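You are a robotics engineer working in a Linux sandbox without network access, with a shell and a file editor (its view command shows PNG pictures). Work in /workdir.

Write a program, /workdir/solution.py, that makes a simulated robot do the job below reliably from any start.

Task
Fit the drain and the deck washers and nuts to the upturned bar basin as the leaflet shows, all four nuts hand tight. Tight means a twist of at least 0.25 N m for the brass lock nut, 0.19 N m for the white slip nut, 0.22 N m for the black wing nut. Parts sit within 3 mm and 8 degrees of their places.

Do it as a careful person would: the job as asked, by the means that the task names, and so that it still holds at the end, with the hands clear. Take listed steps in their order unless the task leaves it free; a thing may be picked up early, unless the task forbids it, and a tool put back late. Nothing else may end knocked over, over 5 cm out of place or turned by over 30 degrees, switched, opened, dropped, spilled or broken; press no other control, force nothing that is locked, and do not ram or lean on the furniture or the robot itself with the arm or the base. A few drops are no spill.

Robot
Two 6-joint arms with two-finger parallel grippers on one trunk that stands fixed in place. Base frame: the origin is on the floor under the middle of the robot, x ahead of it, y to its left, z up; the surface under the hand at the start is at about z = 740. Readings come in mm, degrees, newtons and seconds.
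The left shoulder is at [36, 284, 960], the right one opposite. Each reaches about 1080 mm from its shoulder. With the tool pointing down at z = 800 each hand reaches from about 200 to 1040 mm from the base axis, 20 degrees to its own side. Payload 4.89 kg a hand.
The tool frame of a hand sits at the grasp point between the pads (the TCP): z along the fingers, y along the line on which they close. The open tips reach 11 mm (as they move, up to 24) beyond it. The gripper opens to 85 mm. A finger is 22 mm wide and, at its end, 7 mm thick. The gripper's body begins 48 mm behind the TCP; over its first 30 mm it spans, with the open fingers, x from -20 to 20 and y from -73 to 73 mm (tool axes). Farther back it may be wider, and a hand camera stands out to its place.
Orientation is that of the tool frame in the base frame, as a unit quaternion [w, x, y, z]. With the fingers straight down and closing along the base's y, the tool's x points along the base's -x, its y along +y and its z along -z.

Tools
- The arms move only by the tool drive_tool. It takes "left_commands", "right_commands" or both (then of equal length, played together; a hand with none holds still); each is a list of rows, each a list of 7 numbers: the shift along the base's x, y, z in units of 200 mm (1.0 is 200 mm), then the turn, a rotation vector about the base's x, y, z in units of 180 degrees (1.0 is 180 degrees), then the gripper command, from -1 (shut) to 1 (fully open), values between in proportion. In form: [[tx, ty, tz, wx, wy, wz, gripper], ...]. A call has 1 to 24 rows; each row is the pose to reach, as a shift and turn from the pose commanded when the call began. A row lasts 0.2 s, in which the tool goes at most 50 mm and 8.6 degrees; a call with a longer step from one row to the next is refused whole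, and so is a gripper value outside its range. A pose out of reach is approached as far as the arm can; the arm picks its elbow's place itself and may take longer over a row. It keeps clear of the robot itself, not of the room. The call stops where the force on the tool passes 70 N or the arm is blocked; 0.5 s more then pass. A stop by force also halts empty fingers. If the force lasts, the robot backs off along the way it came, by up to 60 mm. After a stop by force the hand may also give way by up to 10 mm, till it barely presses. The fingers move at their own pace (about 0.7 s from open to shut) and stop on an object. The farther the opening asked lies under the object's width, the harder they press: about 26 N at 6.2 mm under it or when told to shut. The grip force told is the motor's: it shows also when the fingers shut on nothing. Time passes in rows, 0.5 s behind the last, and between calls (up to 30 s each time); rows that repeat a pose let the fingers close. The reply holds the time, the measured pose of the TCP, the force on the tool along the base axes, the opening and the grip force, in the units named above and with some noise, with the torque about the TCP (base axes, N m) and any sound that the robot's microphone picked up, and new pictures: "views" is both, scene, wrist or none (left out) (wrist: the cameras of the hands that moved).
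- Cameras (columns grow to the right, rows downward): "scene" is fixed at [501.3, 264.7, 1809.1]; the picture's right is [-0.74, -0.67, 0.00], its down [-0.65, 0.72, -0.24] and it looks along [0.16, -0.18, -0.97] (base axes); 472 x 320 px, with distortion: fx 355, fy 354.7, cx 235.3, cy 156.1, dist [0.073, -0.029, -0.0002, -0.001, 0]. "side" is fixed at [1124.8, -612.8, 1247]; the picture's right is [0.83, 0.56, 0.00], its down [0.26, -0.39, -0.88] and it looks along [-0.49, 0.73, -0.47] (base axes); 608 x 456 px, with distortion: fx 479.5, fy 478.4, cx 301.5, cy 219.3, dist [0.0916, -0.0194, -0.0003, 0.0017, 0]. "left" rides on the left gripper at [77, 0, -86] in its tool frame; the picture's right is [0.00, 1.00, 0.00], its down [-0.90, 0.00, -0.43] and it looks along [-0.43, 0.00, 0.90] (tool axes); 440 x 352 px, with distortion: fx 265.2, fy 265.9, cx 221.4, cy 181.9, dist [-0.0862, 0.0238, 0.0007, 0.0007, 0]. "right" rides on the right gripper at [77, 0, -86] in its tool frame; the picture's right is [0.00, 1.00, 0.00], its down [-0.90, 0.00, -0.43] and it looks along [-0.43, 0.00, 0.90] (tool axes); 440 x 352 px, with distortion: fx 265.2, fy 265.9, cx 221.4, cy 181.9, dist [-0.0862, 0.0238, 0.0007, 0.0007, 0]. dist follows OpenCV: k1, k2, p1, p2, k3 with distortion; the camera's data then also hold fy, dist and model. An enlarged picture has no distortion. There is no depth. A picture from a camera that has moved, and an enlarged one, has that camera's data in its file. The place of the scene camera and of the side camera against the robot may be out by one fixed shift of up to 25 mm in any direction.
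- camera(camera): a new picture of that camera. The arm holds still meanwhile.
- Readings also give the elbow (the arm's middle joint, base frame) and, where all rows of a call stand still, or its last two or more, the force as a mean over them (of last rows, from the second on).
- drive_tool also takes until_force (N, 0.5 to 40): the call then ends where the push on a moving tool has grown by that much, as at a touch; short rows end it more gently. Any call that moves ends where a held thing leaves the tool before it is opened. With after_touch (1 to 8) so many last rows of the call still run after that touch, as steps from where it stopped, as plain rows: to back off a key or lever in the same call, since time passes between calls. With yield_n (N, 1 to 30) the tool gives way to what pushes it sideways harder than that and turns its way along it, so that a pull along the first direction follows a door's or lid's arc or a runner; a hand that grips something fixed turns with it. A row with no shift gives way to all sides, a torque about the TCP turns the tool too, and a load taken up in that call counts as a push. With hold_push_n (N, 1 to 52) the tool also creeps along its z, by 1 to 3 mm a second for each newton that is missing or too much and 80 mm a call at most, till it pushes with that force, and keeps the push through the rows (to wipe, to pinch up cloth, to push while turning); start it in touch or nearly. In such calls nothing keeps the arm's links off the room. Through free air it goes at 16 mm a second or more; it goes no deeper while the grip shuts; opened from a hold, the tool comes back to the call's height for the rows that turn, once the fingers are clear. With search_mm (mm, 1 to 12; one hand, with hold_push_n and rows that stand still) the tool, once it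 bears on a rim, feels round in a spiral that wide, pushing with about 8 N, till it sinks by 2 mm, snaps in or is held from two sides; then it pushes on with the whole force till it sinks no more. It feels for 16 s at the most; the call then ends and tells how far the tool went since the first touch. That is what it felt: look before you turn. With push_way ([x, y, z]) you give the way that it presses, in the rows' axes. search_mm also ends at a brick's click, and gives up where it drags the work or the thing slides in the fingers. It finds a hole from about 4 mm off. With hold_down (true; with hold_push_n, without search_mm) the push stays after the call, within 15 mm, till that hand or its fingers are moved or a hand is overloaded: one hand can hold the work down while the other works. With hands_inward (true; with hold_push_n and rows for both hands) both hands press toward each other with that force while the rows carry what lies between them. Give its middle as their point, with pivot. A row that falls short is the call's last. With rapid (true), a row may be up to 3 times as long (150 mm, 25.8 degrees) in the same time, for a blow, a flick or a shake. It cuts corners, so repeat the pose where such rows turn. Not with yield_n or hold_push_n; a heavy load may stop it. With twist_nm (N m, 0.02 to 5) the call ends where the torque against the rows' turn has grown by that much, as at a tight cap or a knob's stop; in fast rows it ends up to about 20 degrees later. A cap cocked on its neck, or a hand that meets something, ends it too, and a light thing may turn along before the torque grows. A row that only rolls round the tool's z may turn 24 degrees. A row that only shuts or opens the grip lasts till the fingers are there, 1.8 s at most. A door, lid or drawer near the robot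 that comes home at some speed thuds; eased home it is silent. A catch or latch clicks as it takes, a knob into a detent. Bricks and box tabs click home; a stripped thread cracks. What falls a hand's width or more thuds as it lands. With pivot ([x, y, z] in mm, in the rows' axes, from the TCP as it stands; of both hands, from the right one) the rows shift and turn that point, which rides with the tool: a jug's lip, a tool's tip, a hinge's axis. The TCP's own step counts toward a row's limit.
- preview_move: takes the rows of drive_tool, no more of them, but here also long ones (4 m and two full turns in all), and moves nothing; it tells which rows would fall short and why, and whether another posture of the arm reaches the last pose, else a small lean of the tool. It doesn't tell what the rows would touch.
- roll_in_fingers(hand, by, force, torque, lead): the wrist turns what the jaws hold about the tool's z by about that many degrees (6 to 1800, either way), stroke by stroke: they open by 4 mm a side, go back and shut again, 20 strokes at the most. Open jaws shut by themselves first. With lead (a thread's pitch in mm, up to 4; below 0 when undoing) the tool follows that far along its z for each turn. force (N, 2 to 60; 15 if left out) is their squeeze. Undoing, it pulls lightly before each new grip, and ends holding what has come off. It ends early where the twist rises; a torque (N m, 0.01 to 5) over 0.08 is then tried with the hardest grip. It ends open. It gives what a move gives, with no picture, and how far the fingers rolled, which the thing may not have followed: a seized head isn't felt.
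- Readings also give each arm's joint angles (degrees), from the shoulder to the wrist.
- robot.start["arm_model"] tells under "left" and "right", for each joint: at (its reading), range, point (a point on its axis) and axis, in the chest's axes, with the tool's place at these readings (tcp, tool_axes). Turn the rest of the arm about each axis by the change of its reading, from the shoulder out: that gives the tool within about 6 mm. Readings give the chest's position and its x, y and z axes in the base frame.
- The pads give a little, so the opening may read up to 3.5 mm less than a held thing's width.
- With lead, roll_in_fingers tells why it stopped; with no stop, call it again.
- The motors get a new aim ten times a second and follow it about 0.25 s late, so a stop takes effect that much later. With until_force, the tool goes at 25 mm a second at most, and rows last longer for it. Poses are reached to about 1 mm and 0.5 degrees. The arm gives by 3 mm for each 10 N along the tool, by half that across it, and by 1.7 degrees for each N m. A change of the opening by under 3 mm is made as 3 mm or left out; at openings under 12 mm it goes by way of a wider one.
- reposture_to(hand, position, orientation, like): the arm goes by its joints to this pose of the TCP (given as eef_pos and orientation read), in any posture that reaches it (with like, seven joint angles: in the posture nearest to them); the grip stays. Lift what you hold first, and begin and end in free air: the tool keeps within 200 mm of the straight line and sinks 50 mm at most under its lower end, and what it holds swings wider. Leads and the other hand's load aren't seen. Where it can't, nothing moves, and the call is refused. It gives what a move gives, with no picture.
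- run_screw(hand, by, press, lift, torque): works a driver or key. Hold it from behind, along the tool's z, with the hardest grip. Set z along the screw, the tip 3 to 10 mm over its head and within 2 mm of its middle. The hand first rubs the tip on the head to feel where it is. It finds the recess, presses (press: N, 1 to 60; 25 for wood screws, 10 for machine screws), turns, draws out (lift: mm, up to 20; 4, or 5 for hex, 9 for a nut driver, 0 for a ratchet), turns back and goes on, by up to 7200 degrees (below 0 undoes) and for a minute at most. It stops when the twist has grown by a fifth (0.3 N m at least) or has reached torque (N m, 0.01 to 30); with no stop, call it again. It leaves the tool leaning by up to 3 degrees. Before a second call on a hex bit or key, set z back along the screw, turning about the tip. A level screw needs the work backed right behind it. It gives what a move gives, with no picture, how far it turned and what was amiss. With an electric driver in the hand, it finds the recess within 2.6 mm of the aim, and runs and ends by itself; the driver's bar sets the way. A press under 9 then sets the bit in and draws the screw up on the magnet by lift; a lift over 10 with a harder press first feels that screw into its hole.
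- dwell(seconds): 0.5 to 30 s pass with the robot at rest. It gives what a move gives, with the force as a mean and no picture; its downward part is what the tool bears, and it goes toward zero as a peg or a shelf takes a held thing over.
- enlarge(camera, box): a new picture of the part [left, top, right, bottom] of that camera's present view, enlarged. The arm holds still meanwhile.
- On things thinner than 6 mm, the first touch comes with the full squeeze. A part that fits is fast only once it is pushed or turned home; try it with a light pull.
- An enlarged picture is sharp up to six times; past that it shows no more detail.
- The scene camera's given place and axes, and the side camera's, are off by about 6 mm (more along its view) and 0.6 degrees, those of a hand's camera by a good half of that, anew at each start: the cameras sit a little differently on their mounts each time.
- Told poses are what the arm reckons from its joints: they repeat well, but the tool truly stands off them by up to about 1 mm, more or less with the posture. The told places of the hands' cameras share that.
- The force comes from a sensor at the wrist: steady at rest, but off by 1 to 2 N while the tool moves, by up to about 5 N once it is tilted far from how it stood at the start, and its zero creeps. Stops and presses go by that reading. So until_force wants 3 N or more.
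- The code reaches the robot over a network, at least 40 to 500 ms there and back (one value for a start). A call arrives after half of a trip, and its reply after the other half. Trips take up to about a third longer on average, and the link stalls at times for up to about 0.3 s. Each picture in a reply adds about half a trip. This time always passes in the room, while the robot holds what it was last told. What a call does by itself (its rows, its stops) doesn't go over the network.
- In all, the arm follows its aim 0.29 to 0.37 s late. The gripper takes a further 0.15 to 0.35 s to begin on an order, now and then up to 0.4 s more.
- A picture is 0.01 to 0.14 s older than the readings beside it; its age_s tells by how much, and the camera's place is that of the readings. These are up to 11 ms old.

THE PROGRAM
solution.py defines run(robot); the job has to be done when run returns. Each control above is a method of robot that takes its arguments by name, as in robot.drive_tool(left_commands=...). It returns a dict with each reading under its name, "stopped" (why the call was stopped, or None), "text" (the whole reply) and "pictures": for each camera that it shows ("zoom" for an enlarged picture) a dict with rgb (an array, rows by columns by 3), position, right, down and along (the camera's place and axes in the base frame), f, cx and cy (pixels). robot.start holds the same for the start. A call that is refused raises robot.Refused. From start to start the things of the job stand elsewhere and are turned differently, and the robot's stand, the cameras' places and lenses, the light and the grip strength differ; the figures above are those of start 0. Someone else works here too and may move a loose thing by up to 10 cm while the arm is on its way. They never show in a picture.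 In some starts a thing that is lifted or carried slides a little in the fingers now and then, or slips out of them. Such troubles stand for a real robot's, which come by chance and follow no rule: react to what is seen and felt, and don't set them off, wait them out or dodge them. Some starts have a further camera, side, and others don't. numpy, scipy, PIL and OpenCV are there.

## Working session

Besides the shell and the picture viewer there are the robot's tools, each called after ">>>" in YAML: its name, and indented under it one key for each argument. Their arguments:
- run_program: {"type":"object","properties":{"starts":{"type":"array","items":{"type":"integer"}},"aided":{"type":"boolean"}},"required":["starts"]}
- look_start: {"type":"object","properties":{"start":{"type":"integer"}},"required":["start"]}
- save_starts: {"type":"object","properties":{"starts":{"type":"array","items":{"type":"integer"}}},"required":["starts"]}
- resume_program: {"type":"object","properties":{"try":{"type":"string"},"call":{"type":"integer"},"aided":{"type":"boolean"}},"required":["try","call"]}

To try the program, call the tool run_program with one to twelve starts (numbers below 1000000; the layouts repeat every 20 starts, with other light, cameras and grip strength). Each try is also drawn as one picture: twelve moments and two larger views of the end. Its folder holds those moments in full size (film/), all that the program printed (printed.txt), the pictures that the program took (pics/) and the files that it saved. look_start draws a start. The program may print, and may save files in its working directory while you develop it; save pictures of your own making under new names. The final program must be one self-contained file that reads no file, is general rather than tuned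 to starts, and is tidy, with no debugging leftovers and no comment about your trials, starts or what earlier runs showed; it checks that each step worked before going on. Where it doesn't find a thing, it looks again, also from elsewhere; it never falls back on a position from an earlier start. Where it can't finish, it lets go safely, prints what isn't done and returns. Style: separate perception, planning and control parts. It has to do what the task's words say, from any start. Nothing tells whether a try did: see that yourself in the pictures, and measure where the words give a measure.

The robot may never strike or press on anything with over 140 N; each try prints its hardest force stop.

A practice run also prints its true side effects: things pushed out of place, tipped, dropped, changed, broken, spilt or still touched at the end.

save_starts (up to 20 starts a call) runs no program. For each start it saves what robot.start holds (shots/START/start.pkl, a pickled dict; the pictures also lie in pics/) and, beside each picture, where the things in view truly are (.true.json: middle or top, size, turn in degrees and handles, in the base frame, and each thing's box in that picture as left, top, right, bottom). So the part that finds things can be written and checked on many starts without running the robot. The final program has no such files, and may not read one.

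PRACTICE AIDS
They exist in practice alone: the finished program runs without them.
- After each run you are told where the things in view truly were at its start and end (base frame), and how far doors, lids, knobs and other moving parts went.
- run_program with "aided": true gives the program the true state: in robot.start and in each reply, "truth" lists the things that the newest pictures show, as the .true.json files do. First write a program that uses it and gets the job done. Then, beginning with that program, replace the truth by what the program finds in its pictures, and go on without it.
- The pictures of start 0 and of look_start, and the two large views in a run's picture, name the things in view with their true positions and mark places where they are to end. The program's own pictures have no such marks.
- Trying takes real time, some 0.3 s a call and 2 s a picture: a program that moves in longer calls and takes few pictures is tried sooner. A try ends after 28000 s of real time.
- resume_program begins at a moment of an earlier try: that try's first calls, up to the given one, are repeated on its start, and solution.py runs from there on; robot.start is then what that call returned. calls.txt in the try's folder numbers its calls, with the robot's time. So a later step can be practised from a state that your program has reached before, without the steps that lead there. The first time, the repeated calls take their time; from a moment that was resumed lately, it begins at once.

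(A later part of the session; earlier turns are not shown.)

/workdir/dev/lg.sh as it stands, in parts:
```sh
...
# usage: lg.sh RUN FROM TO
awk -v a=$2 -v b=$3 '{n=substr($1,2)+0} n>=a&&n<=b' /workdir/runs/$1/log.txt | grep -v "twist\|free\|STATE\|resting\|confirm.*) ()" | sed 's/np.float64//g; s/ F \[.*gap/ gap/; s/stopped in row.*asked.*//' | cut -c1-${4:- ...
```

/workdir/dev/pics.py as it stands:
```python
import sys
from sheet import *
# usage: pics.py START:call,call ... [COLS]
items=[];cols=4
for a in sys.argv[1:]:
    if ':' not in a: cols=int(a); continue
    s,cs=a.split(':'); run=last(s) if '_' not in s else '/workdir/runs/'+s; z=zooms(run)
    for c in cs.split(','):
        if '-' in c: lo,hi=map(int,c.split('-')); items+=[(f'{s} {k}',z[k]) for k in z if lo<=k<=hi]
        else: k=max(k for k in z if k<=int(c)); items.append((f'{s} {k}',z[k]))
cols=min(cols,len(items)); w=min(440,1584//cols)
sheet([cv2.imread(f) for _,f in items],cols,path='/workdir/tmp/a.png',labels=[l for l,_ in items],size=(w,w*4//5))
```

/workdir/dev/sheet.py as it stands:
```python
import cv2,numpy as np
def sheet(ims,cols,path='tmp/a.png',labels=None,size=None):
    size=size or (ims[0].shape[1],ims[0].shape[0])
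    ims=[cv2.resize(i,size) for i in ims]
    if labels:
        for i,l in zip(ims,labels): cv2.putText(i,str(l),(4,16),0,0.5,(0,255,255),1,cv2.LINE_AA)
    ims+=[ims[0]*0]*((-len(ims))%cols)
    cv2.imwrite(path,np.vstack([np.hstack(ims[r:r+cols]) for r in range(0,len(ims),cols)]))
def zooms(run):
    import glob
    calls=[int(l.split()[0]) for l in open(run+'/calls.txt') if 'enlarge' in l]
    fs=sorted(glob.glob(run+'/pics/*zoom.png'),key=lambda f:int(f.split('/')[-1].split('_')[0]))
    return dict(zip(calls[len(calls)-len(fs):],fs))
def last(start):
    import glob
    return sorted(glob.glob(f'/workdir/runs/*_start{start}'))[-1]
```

>>> run_program:
  starts: [502,504,506,508,511,514]

```text
start 502: the program ran to its end; ended at 2452 s after 1086 calls; force stops 0; side effects: none; picture: runs/040_start502/film.png
truly, at the start (base frame, mm): upturned bar basin middle [811.0, -80.0, 822.0], turned -91.0 degrees; black drain gasket middle [650.0, 210.0, 754.0], turned -90.0 degrees; red friction ring middle [749.0, 206.0, 753.0], turned -93.0 degrees; white tailpiece washer middle [781.0, 159.0, 746.0], turned -63.0 degrees; chrome tailpiece middle [850.0, -309.0, 790.0], turned -1.0 degrees; steel deck washer middle [658.0, -280.0, 753.0], turned -90.0 degrees; steel deck washer middle [726.0, -280.0, 753.0], turned -90.0 degrees; brass lock nut middle [652.0, 392.0, 746.0], turned 81.0 degrees; white slip nut middle [650.0, -390.0, 748.0], turned -28.0 degrees; black wing nut middle [579.0, 170.0, 758.0], turned 94.0 degrees; black wing nut middle [920.0, -422.0, 758.0], turned -33.0 degrees
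truly, at the end (base frame, mm): upturned bar basin middle [811.0, -80.0, 822.0], turned -91.0 degrees; black drain gasket middle [853.0, -81.0, 870.0], turned 149.0 degrees; red friction ring middle [853.0, -80.0, 873.0], turned -121.0 degrees; white tailpiece washer middle [781.0, 159.0, 746.0], turned -63.0 degrees; chrome tailpiece middle [850.0, -309.0, 790.0], turned -1.0 degrees; steel deck washer middle [687.0, -4.0, 749.0], turned -5.0 degrees; steel deck washer middle [685.0, -154.0, 749.0], turned -66.0 degrees; brass lock nut middle [885.0, -53.0, 891.0], turned -141.0 degrees; white slip nut middle [650.0, -390.0, 748.0], turned -28.0 degrees; black wing nut middle [687.0, -4.0, 768.0], turned 170.0 degrees; black wing nut middle [685.0, -154.0, 768.0], turned -9.0 degrees
[106] Trying again: test slip steel deck washer [  4.3 -25.1  27.5].
[226] Trying again: test slip black wing nut [ 28.8 -16.7  15.6].
[356] Trying again: the black wing nut is not where it was.
[507] Trying again: test slip black drain gasket [  4.4 -28.9  17. ].
[593] Trying again: test slip red friction ring [14.1 36.7 29.1].
[692] Trying again: test slip brass lock nut [27.8 26.7 25.6].
[1085] Stopping the brass lock nut was not found

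start 504: the program ran to its end; ended at 1821 s after 709 calls; force stops 0; side effects: none; picture: runs/040_start504/film.png
truly, at the start (base frame, mm): upturned bar basin middle [775.0, 68.0, 822.0], turned -81.0 degrees; black drain gasket middle [645.0, 307.0, 754.0], turned -88.0 degrees; red friction ring middle [740.0, 310.0, 753.0], turned -90.0 degrees; white tailpiece washer middle [557.0, 351.0, 746.0], turned -112.0 degrees; chrome tailpiece middle [848.0, -267.0, 790.0], turned 3.0 degrees; steel deck washer middle [658.0, -180.0, 753.0], turned -90.0 degrees; steel deck washer middle [726.0, -180.0, 753.0], turned -90.0 degrees; brass lock nut middle [755.0, 442.0, 746.0], turned -142.0 degrees; white slip nut middle [775.0, -328.0, 748.0], turned 75.0 degrees; black wing nut middle [853.0, 442.0, 758.0], turned 31.0 degrees; black wing nut middle [864.0, -196.0, 758.0], turned -104.0 degrees
truly, at the end (base frame, mm): upturned bar basin middle [775.0, 68.0, 822.0], turned -81.0 degrees; black drain gasket middle [814.0, 87.0, 893.0], turned -60.0 degrees; red friction ring middle [740.0, 310.0, 753.0], turned -90.0 degrees; white tailpiece washer middle [557.0, 351.0, 746.0], turned -112.0 degrees; chrome tailpiece middle [848.0, -267.0, 790.0], turned 3.0 degrees; steel deck washer middle [640.0, 124.0, 749.0], turned -174.0 degrees; steel deck washer middle [663.0, -25.0, 749.0], turned -91.0 degrees; brass lock nut middle [755.0, 442.0, 746.0], turned -142.0 degrees; white slip nut middle [775.0, -328.0, 748.0], turned 75.0 degrees; black wing nut middle [640.0, 124.0, 768.0], turned -9.0 degrees; black wing nut middle [662.0, -24.0, 768.0], turned -179.0 degrees
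[97] Trying again: test slip steel deck washer [19.9 -0.8 19.8].
[212] Trying again: the fingers missed the black wing nut.
[240] Trying again: test slip black wing nut [-15.9 -20.9  27.6].
[549] Trying again: test slip black drain gasket [-3.  17.4 24.3].
[573] Trying again: the fingers missed the black drain gasket.
[597] Trying again: the fingers missed the black drain gasket.
[621] Trying again: the fingers missed the black drain gasket.
[635] Trying again: no way was found to take the black drain gasket.
[650] Trying again: the fingers missed the black drain gasket.
[663] Trying again: no way was found to take the black drain gasket.
[668] Trying again: no way was found to take the black drain gasket.
[684] Trying again: the fingers missed the black drain gasket.
[708] Trying again: the fingers missed the black drain gasket.
[708] Stopping the black drain gasket could not be fitted

start 506: the program ran to its end; ended at 2509 s after 1179 calls; force stops 0; side effects: none; picture: runs/040_start506/film.png
truly, at the start (base frame, mm): upturned bar basin middle [673.0, -61.0, 822.0], turned -95.0 degrees; black drain gasket middle [600.0, 210.0, 754.0], turned -90.0 degrees; red friction ring middle [697.0, 211.0, 753.0], turned -92.0 degrees; white tailpiece washer middle [811.0, 372.0, 746.0], turned 70.0 degrees; chrome tailpiece middle [559.0, -367.0, 790.0], turned 172.0 degrees; steel deck washer middle [608.0, -280.0, 753.0], turned -90.0 degrees; steel deck washer middle [672.0, -283.0, 753.0], turned -92.0 degrees; brass lock nut middle [892.0, 352.0, 746.0], turned -133.0 degrees; white slip nut middle [777.0, -512.0, 748.0], turned 76.0 degrees; black wing nut middle [836.0, 154.0, 758.0], turned -79.0 degrees; black wing nut middle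 [812.0, -374.0, 758.0], turned 52.0 degrees
truly, at the end (base frame, mm): upturned bar basin middle [673.0, -61.0, 822.0], turned -95.0 degrees; black drain gasket middle [715.0, -65.0, 870.0], turned -56.0 degrees; red friction ring middle [715.0, -64.0, 873.0], turned -150.0 degrees; white tailpiece washer middle [811.0, 372.0, 746.0], turned 70.0 degrees; chrome tailpiece middle [559.0, -367.0, 790.0], turned 172.0 degrees; steel deck washer middle [555.0, 24.0, 749.0], turned 115.0 degrees; steel deck washer middle [542.0, -125.0, 749.0], turned -52.0 degrees; brass lock nut middle [706.0, -28.0, 892.0], turned -143.0 degrees; white slip nut middle [777.0, -512.0, 748.0], turned 76.0 degrees; black wing nut middle [542.0, -125.0, 768.0], turned 164.0 degrees; black wing nut middle [555.0, 24.0, 768.0], turned -18.0 degrees
[131] Trying again: test slip steel deck washer [-16.4  -5.7  28. ].
[256] Trying again: test slip black wing nut [18.4 -4.5 27.8].
[573] Trying again: test slip black drain gasket [ 15.2 -20.6  12.9].
[662] Trying again: test slip red friction ring [ -0.4 -43.9  12.6].
[750] Trying again: test slip brass lock nut [-8.4 28.7 13.3].
[1178] Stopping the brass lock nut was not found

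start 508: the program ran to its end; ended at 2328 s after 1063 calls; force stops 0; side effects: none; picture: runs/040_start508/film.png
truly, at the start (base frame, mm): upturned bar basin middle [709.0, 157.0, 822.0], turned 93.0 degrees; black drain gasket middle [637.0, 410.0, 754.0], turned -86.0 degrees; red friction ring middle [740.0, 410.0, 753.0], turned -90.0 degrees; white tailpiece washer middle [775.0, 445.0, 746.0], turned 176.0 degrees; chrome tailpiece middle [812.0, -65.0, 790.0], turned -80.0 degrees; steel deck washer middle [658.0, -80.0, 753.0], turned -90.0 degrees; steel deck washer middle [726.0, -80.0, 753.0], turned -90.0 degrees; brass lock nut middle [877.0, 483.0, 746.0], turned -141.0 degrees; white slip nut middle [912.0, -169.0, 748.0], turned -16.0 degrees; black wing nut middle [660.0, 526.0, 758.0], turned -124.0 degrees; black wing nut middle [582.0, -177.0, 758.0], turned -128.0 degrees
truly, at the end (base frame, mm): upturned bar basin middle [708.0, 157.0, 822.0], turned 93.0 degrees; black drain gasket middle [666.0, 154.0, 870.0], turned -49.0 degrees; red friction ring middle [667.0, 155.0, 873.0], turned -81.0 degrees; white tailpiece washer middle [662.0, 145.0, 910.0], turned -96.0 degrees; chrome tailpiece middle [812.0, -65.0, 790.0], turned -80.0 degrees; steel deck washer middle [837.0, 90.0, 749.0], turned 50.0 degrees; steel deck washer middle [828.0, 238.0, 749.0], turned -156.0 degrees; brass lock nut middle [666.0, 154.0, 880.0], turned -154.0 degrees; white slip nut middle [912.0, -169.0, 748.0], turned -16.0 degrees; black wing nut middle [829.0, 239.0, 768.0], turned -56.0 degrees; black wing nut middle [837.0, 89.0, 768.0], turned 25.0 degrees
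[100] Trying again: test slip steel deck washer [21.  11.  27.9].
[227] Trying again: test slip black wing nut [-4.6 17.1 12.1].
[508] Trying again: test slip black drain gasket [  8.4 -19.   14.5].
[595] Trying again: test slip red friction ring [-26.1  36.2  19.1].
[680] Trying again: test slip brass lock nut [-41.   20.5  26.3].
[791] Trying again: test slip white tailpiece washer [-4.2 -8.1 14.7].
[1062] Stopping the white tailpiece washer was not found

start 511: the program ran to its end; ended at 370 s after 149 calls; force stops 0; side effects: none; picture: runs/040_start511/film.png
truly, at the start (base frame, mm): upturned bar basin middle [806.0, 82.0, 822.0], turned -87.0 degrees; black drain gasket middle [650.0, 310.0, 754.0], turned -90.0 degrees; red friction ring middle [740.0, 310.0, 753.0], turned -90.0 degrees; white tailpiece washer middle [647.0, 448.0, 746.0], turned -72.0 degrees; chrome tailpiece middle [665.0, -287.0, 790.0], turned 30.0 degrees; steel deck washer middle [653.0, -179.0, 753.0], turned -92.0 degrees; steel deck washer middle [726.0, -180.0, 753.0], turned -90.0 degrees; brass lock nut middle [751.0, 427.0, 746.0], turned 169.0 degrees; white slip nut middle [816.0, -178.0, 748.0], turned 21.0 degrees; black wing nut middle [672.0, 526.0, 758.0], turned -98.0 degrees; black wing nut middle [876.0, -337.0, 758.0], turned -131.0 degrees
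truly, at the end (base frame, mm): upturned bar basin middle [806.0, 82.0, 822.0], turned -87.0 degrees; black drain gasket middle [650.0, 310.0, 754.0], turned -90.0 degrees; red friction ring middle [740.0, 310.0, 753.0], turned -90.0 degrees; white tailpiece washer middle [647.0, 448.0, 746.0], turned -72.0 degrees; chrome tailpiece middle [665.0, -287.0, 790.0], turned 30.0 degrees; steel deck washer middle [694.0, -14.0, 766.0], turned -128.0 degrees; steel deck washer middle [726.0, -180.0, 753.0], turned -90.0 degrees; brass lock nut middle [751.0, 427.0, 746.0], turned 169.0 degrees; white slip nut middle [816.0, -178.0, 748.0], turned 21.0 degrees; black wing nut middle [672.0, 526.0, 758.0], turned -98.0 degrees; black wing nut middle [876.0, -337.0, 758.0], turned -131.0 degrees
[95] Trying again: test slip steel deck washer [  8.1 -16.2  16.4].
[114] Trying again: no way was found to take the steel deck washer.
[119] Trying again: no way was found to take the steel deck washer.
[123] Trying again: no way was found to take the steel deck washer.
[127] Trying again: no way was found to take the steel deck washer.
[131] Trying again: no way was found to take the steel deck washer.
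[135] Trying again: no way was found to take the steel deck washer.
[139] Trying again: no way was found to take the steel deck washer.
[143] Trying again: no way was found to take the steel deck washer.
[148] Trying again: no way was found to take the steel deck washer.
[148] Stopping the steel deck washer could not be fitted

start 514: the program ran to its end; ended at 1790 s after 680 calls; force stops 0; side effects: none; picture: runs/040_start514/film.png
truly, at the start (base frame, mm): upturned bar basin middle [805.0, -59.0, 822.0], turned -96.0 degrees; black drain gasket middle [647.0, 207.0, 754.0], turned -93.0 degrees; red friction ring middle [766.0, 210.0, 753.0], turned -97.0 degrees; white tailpiece washer middle [914.0, 199.0, 746.0], turned -12.0 degrees; chrome tailpiece middle [842.0, -372.0, 790.0], turned -20.0 degrees; steel deck washer middle [655.0, -275.0, 753.0], turned -90.0 degrees; steel deck washer middle [724.0, -277.0, 753.0], turned -90.0 degrees; brass lock nut middle [556.0, 198.0, 746.0], turned -12.0 degrees; white slip nut middle [795.0, -528.0, 748.0], turned -158.0 degrees; black wing nut middle [721.0, 420.0, 758.0], turned -21.0 degrees; black wing nut middle [883.0, -284.0, 758.0], turned -5.0 degrees
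truly, at the end (base frame, mm): upturned bar basin middle [804.0, -59.0, 822.0], turned -96.0 degrees; black drain gasket middle [887.0, -64.0, 887.0], turned -116.0 degrees; red friction ring middle [766.0, 210.0, 753.0], turned -97.0 degrees; white tailpiece washer middle [914.0, 199.0, 746.0], turned -12.0 degrees; chrome tailpiece middle [842.0, -372.0, 790.0], turned -20.0 degrees; steel deck washer middle [687.0, 29.0, 749.0], turned 42.0 degrees; steel deck washer middle [672.0, -120.0, 749.0], turned -50.0 degrees; brass lock nut middle [556.0, 198.0, 746.0], turned -12.0 degrees; white slip nut middle [795.0, -528.0, 748.0], turned -158.0 degrees; black wing nut middle [672.0, -121.0, 768.0], turned -8.0 degrees; black wing nut middle [688.0, 28.0, 768.0], turned -9.0 degrees
[124] Trying again: test slip steel deck washer [-8.4 -7.  22. ].
[247] Trying again: test slip black wing nut [-28.9   8.5  18.6].
[548] Trying again: test slip black drain gasket [42.4  2.1 13.3].
[631] Trying again: no way was found to take the black drain gasket.
[637] Trying again: no way was found to take the black drain gasket.
[643] Trying again: no way was found to take the black drain gasket.
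[649] Trying again: no way was found to take the black drain gasket.
[655] Trying again: no way was found to take the black drain gasket.
[661] Trying again: no way was found to take the black drain gasket.
[667] Trying again: no way was found to take the black drain gasket.
[673] Trying again: no way was found to take the black drain gasket.
[679] Trying again: no way was found to take the black drain gasket.
[679] Stopping the black drain gasket could not be fitted
```

```bash
cd /workdir/dev; g(){ awk -v a=$2 -v b=$3 '{n=substr($1,2)+0} n>=a&&n<=b' ../runs/$1/log.txt | grep "inspect\|resting\|aside\|down\|PRINT" | grep -v "chrome\|slip nut" | sed 's/np.float64//g; s/ F \[.*gap/ gap/' | cut -c1-170; echo; }; g 040_start502 692 705; g 040_start506 750 765; g 040_start508 791 805; g 040_start504 549 600; g 040_start511 95 114; g 040_start514 620 631;  python3 pics.py 040_start502:696,698 040_start506:760,762 040_start508:801,803 040_start504:558,564,588 040_start511:108,114 040_start514:631 4
```

```text
[692 1599s] PRINT Trying again: test slip brass lock nut [27.8 26.7 25.6].
[695 1619s] inspect [853.5 -80.8 868. ] right
[695 1619s] resting brass lock nut ([880.3 -76.1 905. ], 73.99, -47.31, 0.32)
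[697 1623s] inspect [853.5 -80.8 868. ] right
[697 1623s] resting brass lock nut ([853.2 -78.4 887. ], 12.00, 99.80, 0.29)
[703 1638s] inspect [865.9 -55.6 868. ] right
[703 1638s] resting brass lock nut ([886.9 -52.2 894. ], 41.15, 40.23, 0.51)

[750 1680s] PRINT Trying again: test slip brass lock nut [-8.4 28.7 13.3].
[759 1710s] inspect [714.6 -64.9 868. ] right
[759 1710s] resting brass lock nut ([714.6 -62.3 887.9], 28.45, -3.29, 0.36)
[761 1713s] inspect [714.6 -64.9 868. ] right
[761 1713s] resting brass lock nut ([715.3 -62.  888.7], 26.60, -27.03, 0.42)

[791 1766s] PRINT Trying again: test slip white tailpiece washer [-4.2 -8.1 14.7].
[795 1781s] inspect [666.7 154.7 868. ] left
[795 1781s] resting white tailpiece washer ([665.4 143.8 880. ], 27.37, 89.49, 0.60)
[797 1785s] inspect [666.7 154.7 868. ] left
[797 1785s] resting white tailpiece washer ([665.1 140.8 878.7], 18.06, 118.48, 0.71)

[549 1311s] PRINT Trying again: test slip black drain gasket [-3.  17.4 24.3].
[557 1330s] inspect [816.1  75.9 868. ] left
[557 1330s] resting black drain gasket ([814.6  88.2 894.1], 58.96, 97.04, 0.82)
[561 1336s] resting black drain gasket ([814.7  88.1 894.1], 58.98, 97.02, 0.83)
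[563 1345s] inspect [814.7  88.1 868. ] left
[563 1345s] resting black drain gasket ([815.   90.4 900.2], 54.68, 96.94, 0.61)
[563 1345s] aside black drain gasket [815.   90.4 900.2] 54.68 96.94 left Grasp(yaw=(10.0), pitch=0.0, opening=15.2, shallow=3.0, cost=(3.141375506881976))
[570 1370s] down False -2.5 p [816.1  92.7 931.8] yaw 12.49 gap 15.70 
[573 1375s] PRINT Trying again: the fingers missed the black drain gasket.
[581 1396s] inspect [816.1  75.9 868. ] left
[581 1396s] resting black drain gasket ([814.5  88.2 894.1], 58.96, 98.56, 0.84)
[585 1402s] resting black drain gasket ([814.6  88.  894.1], 59.06, 98.52, 0.84)
[587 1412s] inspect [814.6  88.  868. ] left
[587 1412s] resting black drain gasket ([814.8  90.2 900.5], 54.71, 98.18, 0.67)
[587 1412s] aside black drain gasket [814.8  90.2 900.5] 54.71 98.18 left Grasp(yaw=(10.0), pitch=0.0, opening=15.2, shallow=3.0, cost=(6.637564806625564))
[594 1436s] down False -2.5 p [815.5  92.4 932.1] yaw 11.20 gap 15.70 
[597 1441s] PRINT Trying again: the fingers missed the black drain gasket.

[95 186s] PRINT Trying again: test slip steel deck washer [  8.1 -16.2  16.4].
[108 225s] inspect [684.8   0.5 748. ] left
[108 225s] resting steel deck washer ([694.1 -14.  766.7], 58.68, -40.43, 0.85)
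[114 241s] inspect [694.1 -14.  748. ] right
[114 241s] resting steel deck washer ([694.1 -14.3 765.7], 58.47, -40.70, 0.81)
[114 241s] PRINT Trying again: no way was found to take the steel deck washer.

[626 1499s] inspect [889.5 -61.7 868. ] right
[626 1499s] resting black drain gasket ([883.8 -63.9 886. ], 34.65, 153.88, 0.66)
[631 1514s] inspect [883.8 -63.9 868. ] right
[631 1514s] resting black drain gasket ([887.  -63.3 885.3], 45.14, -13.95, 0.79)
[631 1514s] PRINT Trying again: no way was found to take the black drain gasket.
```

View /workdir/tmp/a.png

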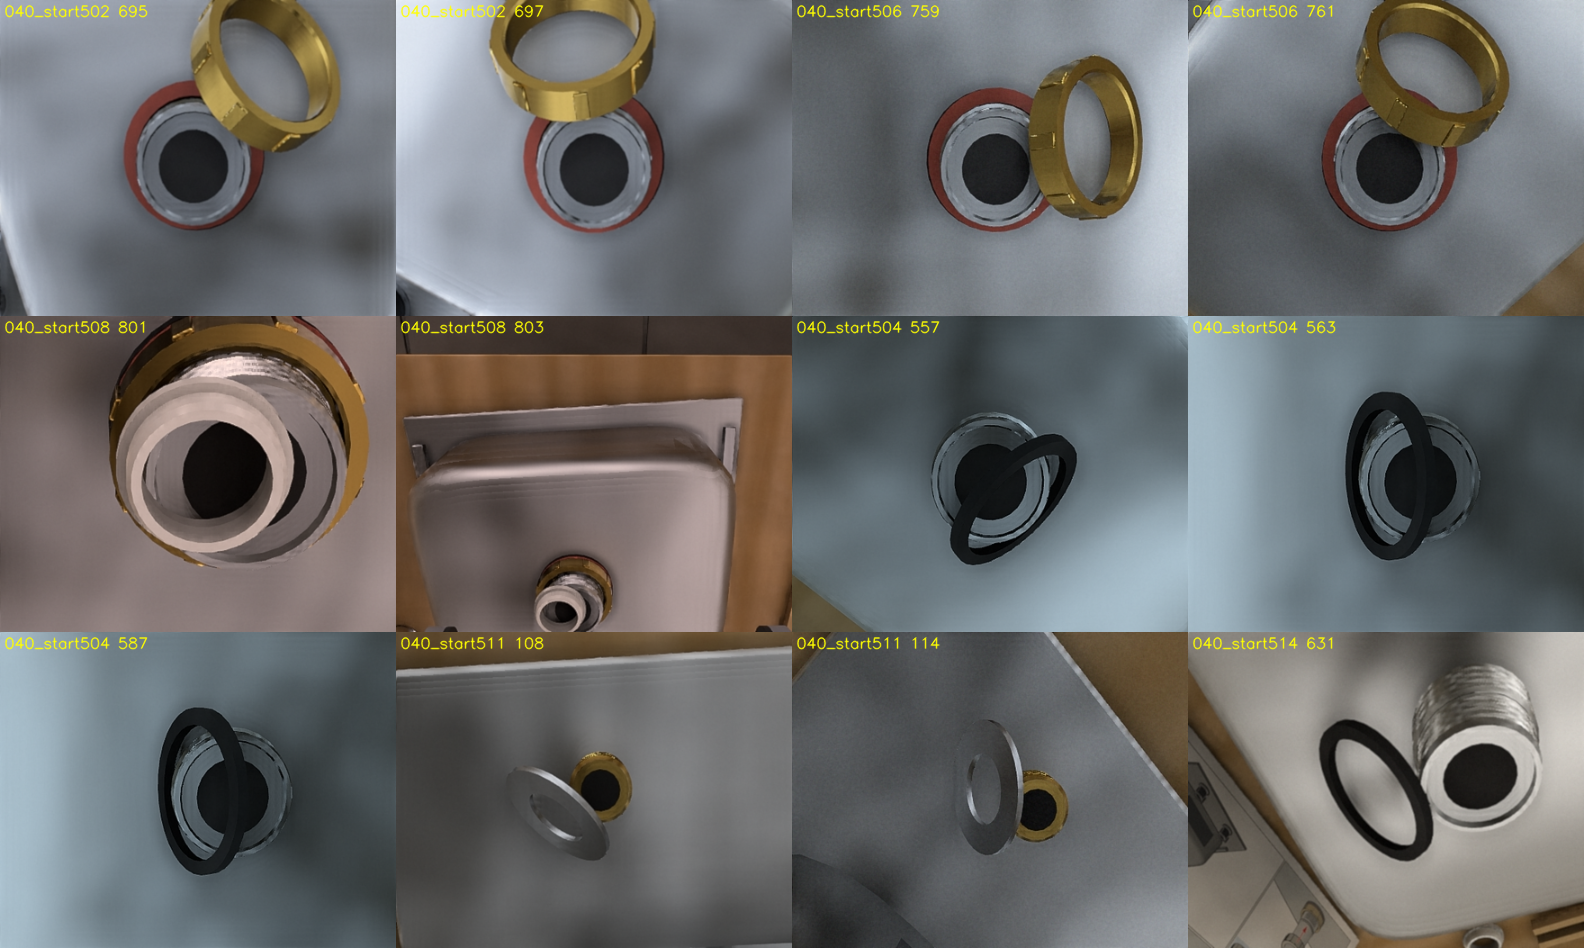

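```bash
cd /workdir/dev; python3 final.py; wc /workdir/solution.py; ls /workdir/src /workdir/dev; ls /workdir/runs | tail -5
```

```text
undefined set()
2197 lines; long: [(1693, 121)]
  2197  12936 108817 /workdir/solution.py
/workdir/dev:
base.py
basin.py
build.sh
dbg.py
drop.py
e1.py
e10.py
e2.py
e3.py
e4.py
e5.py
e6.py
e7.py
e8.py
e9.py
ed.py
final.py
fit0.py
fit1.py
fit2.py
full.py
kin0.py
last.sh
late.py
lean.py
lg.sh
lib.py
list.py
look.py
m1.py
pics.py
runs
sheet.py
shots
summ.py
t.py
t1.py
t10.py
t11.py
t12.py
t13.py
t14.py
t15.py
t16.py
t2.py
t3.py
t4.py
t5.py
t6.py
t7.py
t8.py
t9.py
t_kin.py
t_leaf.py
t_rows.py
t_survey.py
thin.py
tmp
tmp_run.py

/workdir/src:
00_head.py
10_geometry.py
20_perception.py
30_planning.py
40_control.py
50_job.py
60_fitter.py
90_run.py
040_start504
040_start506
040_start508
040_start511
040_start514
```

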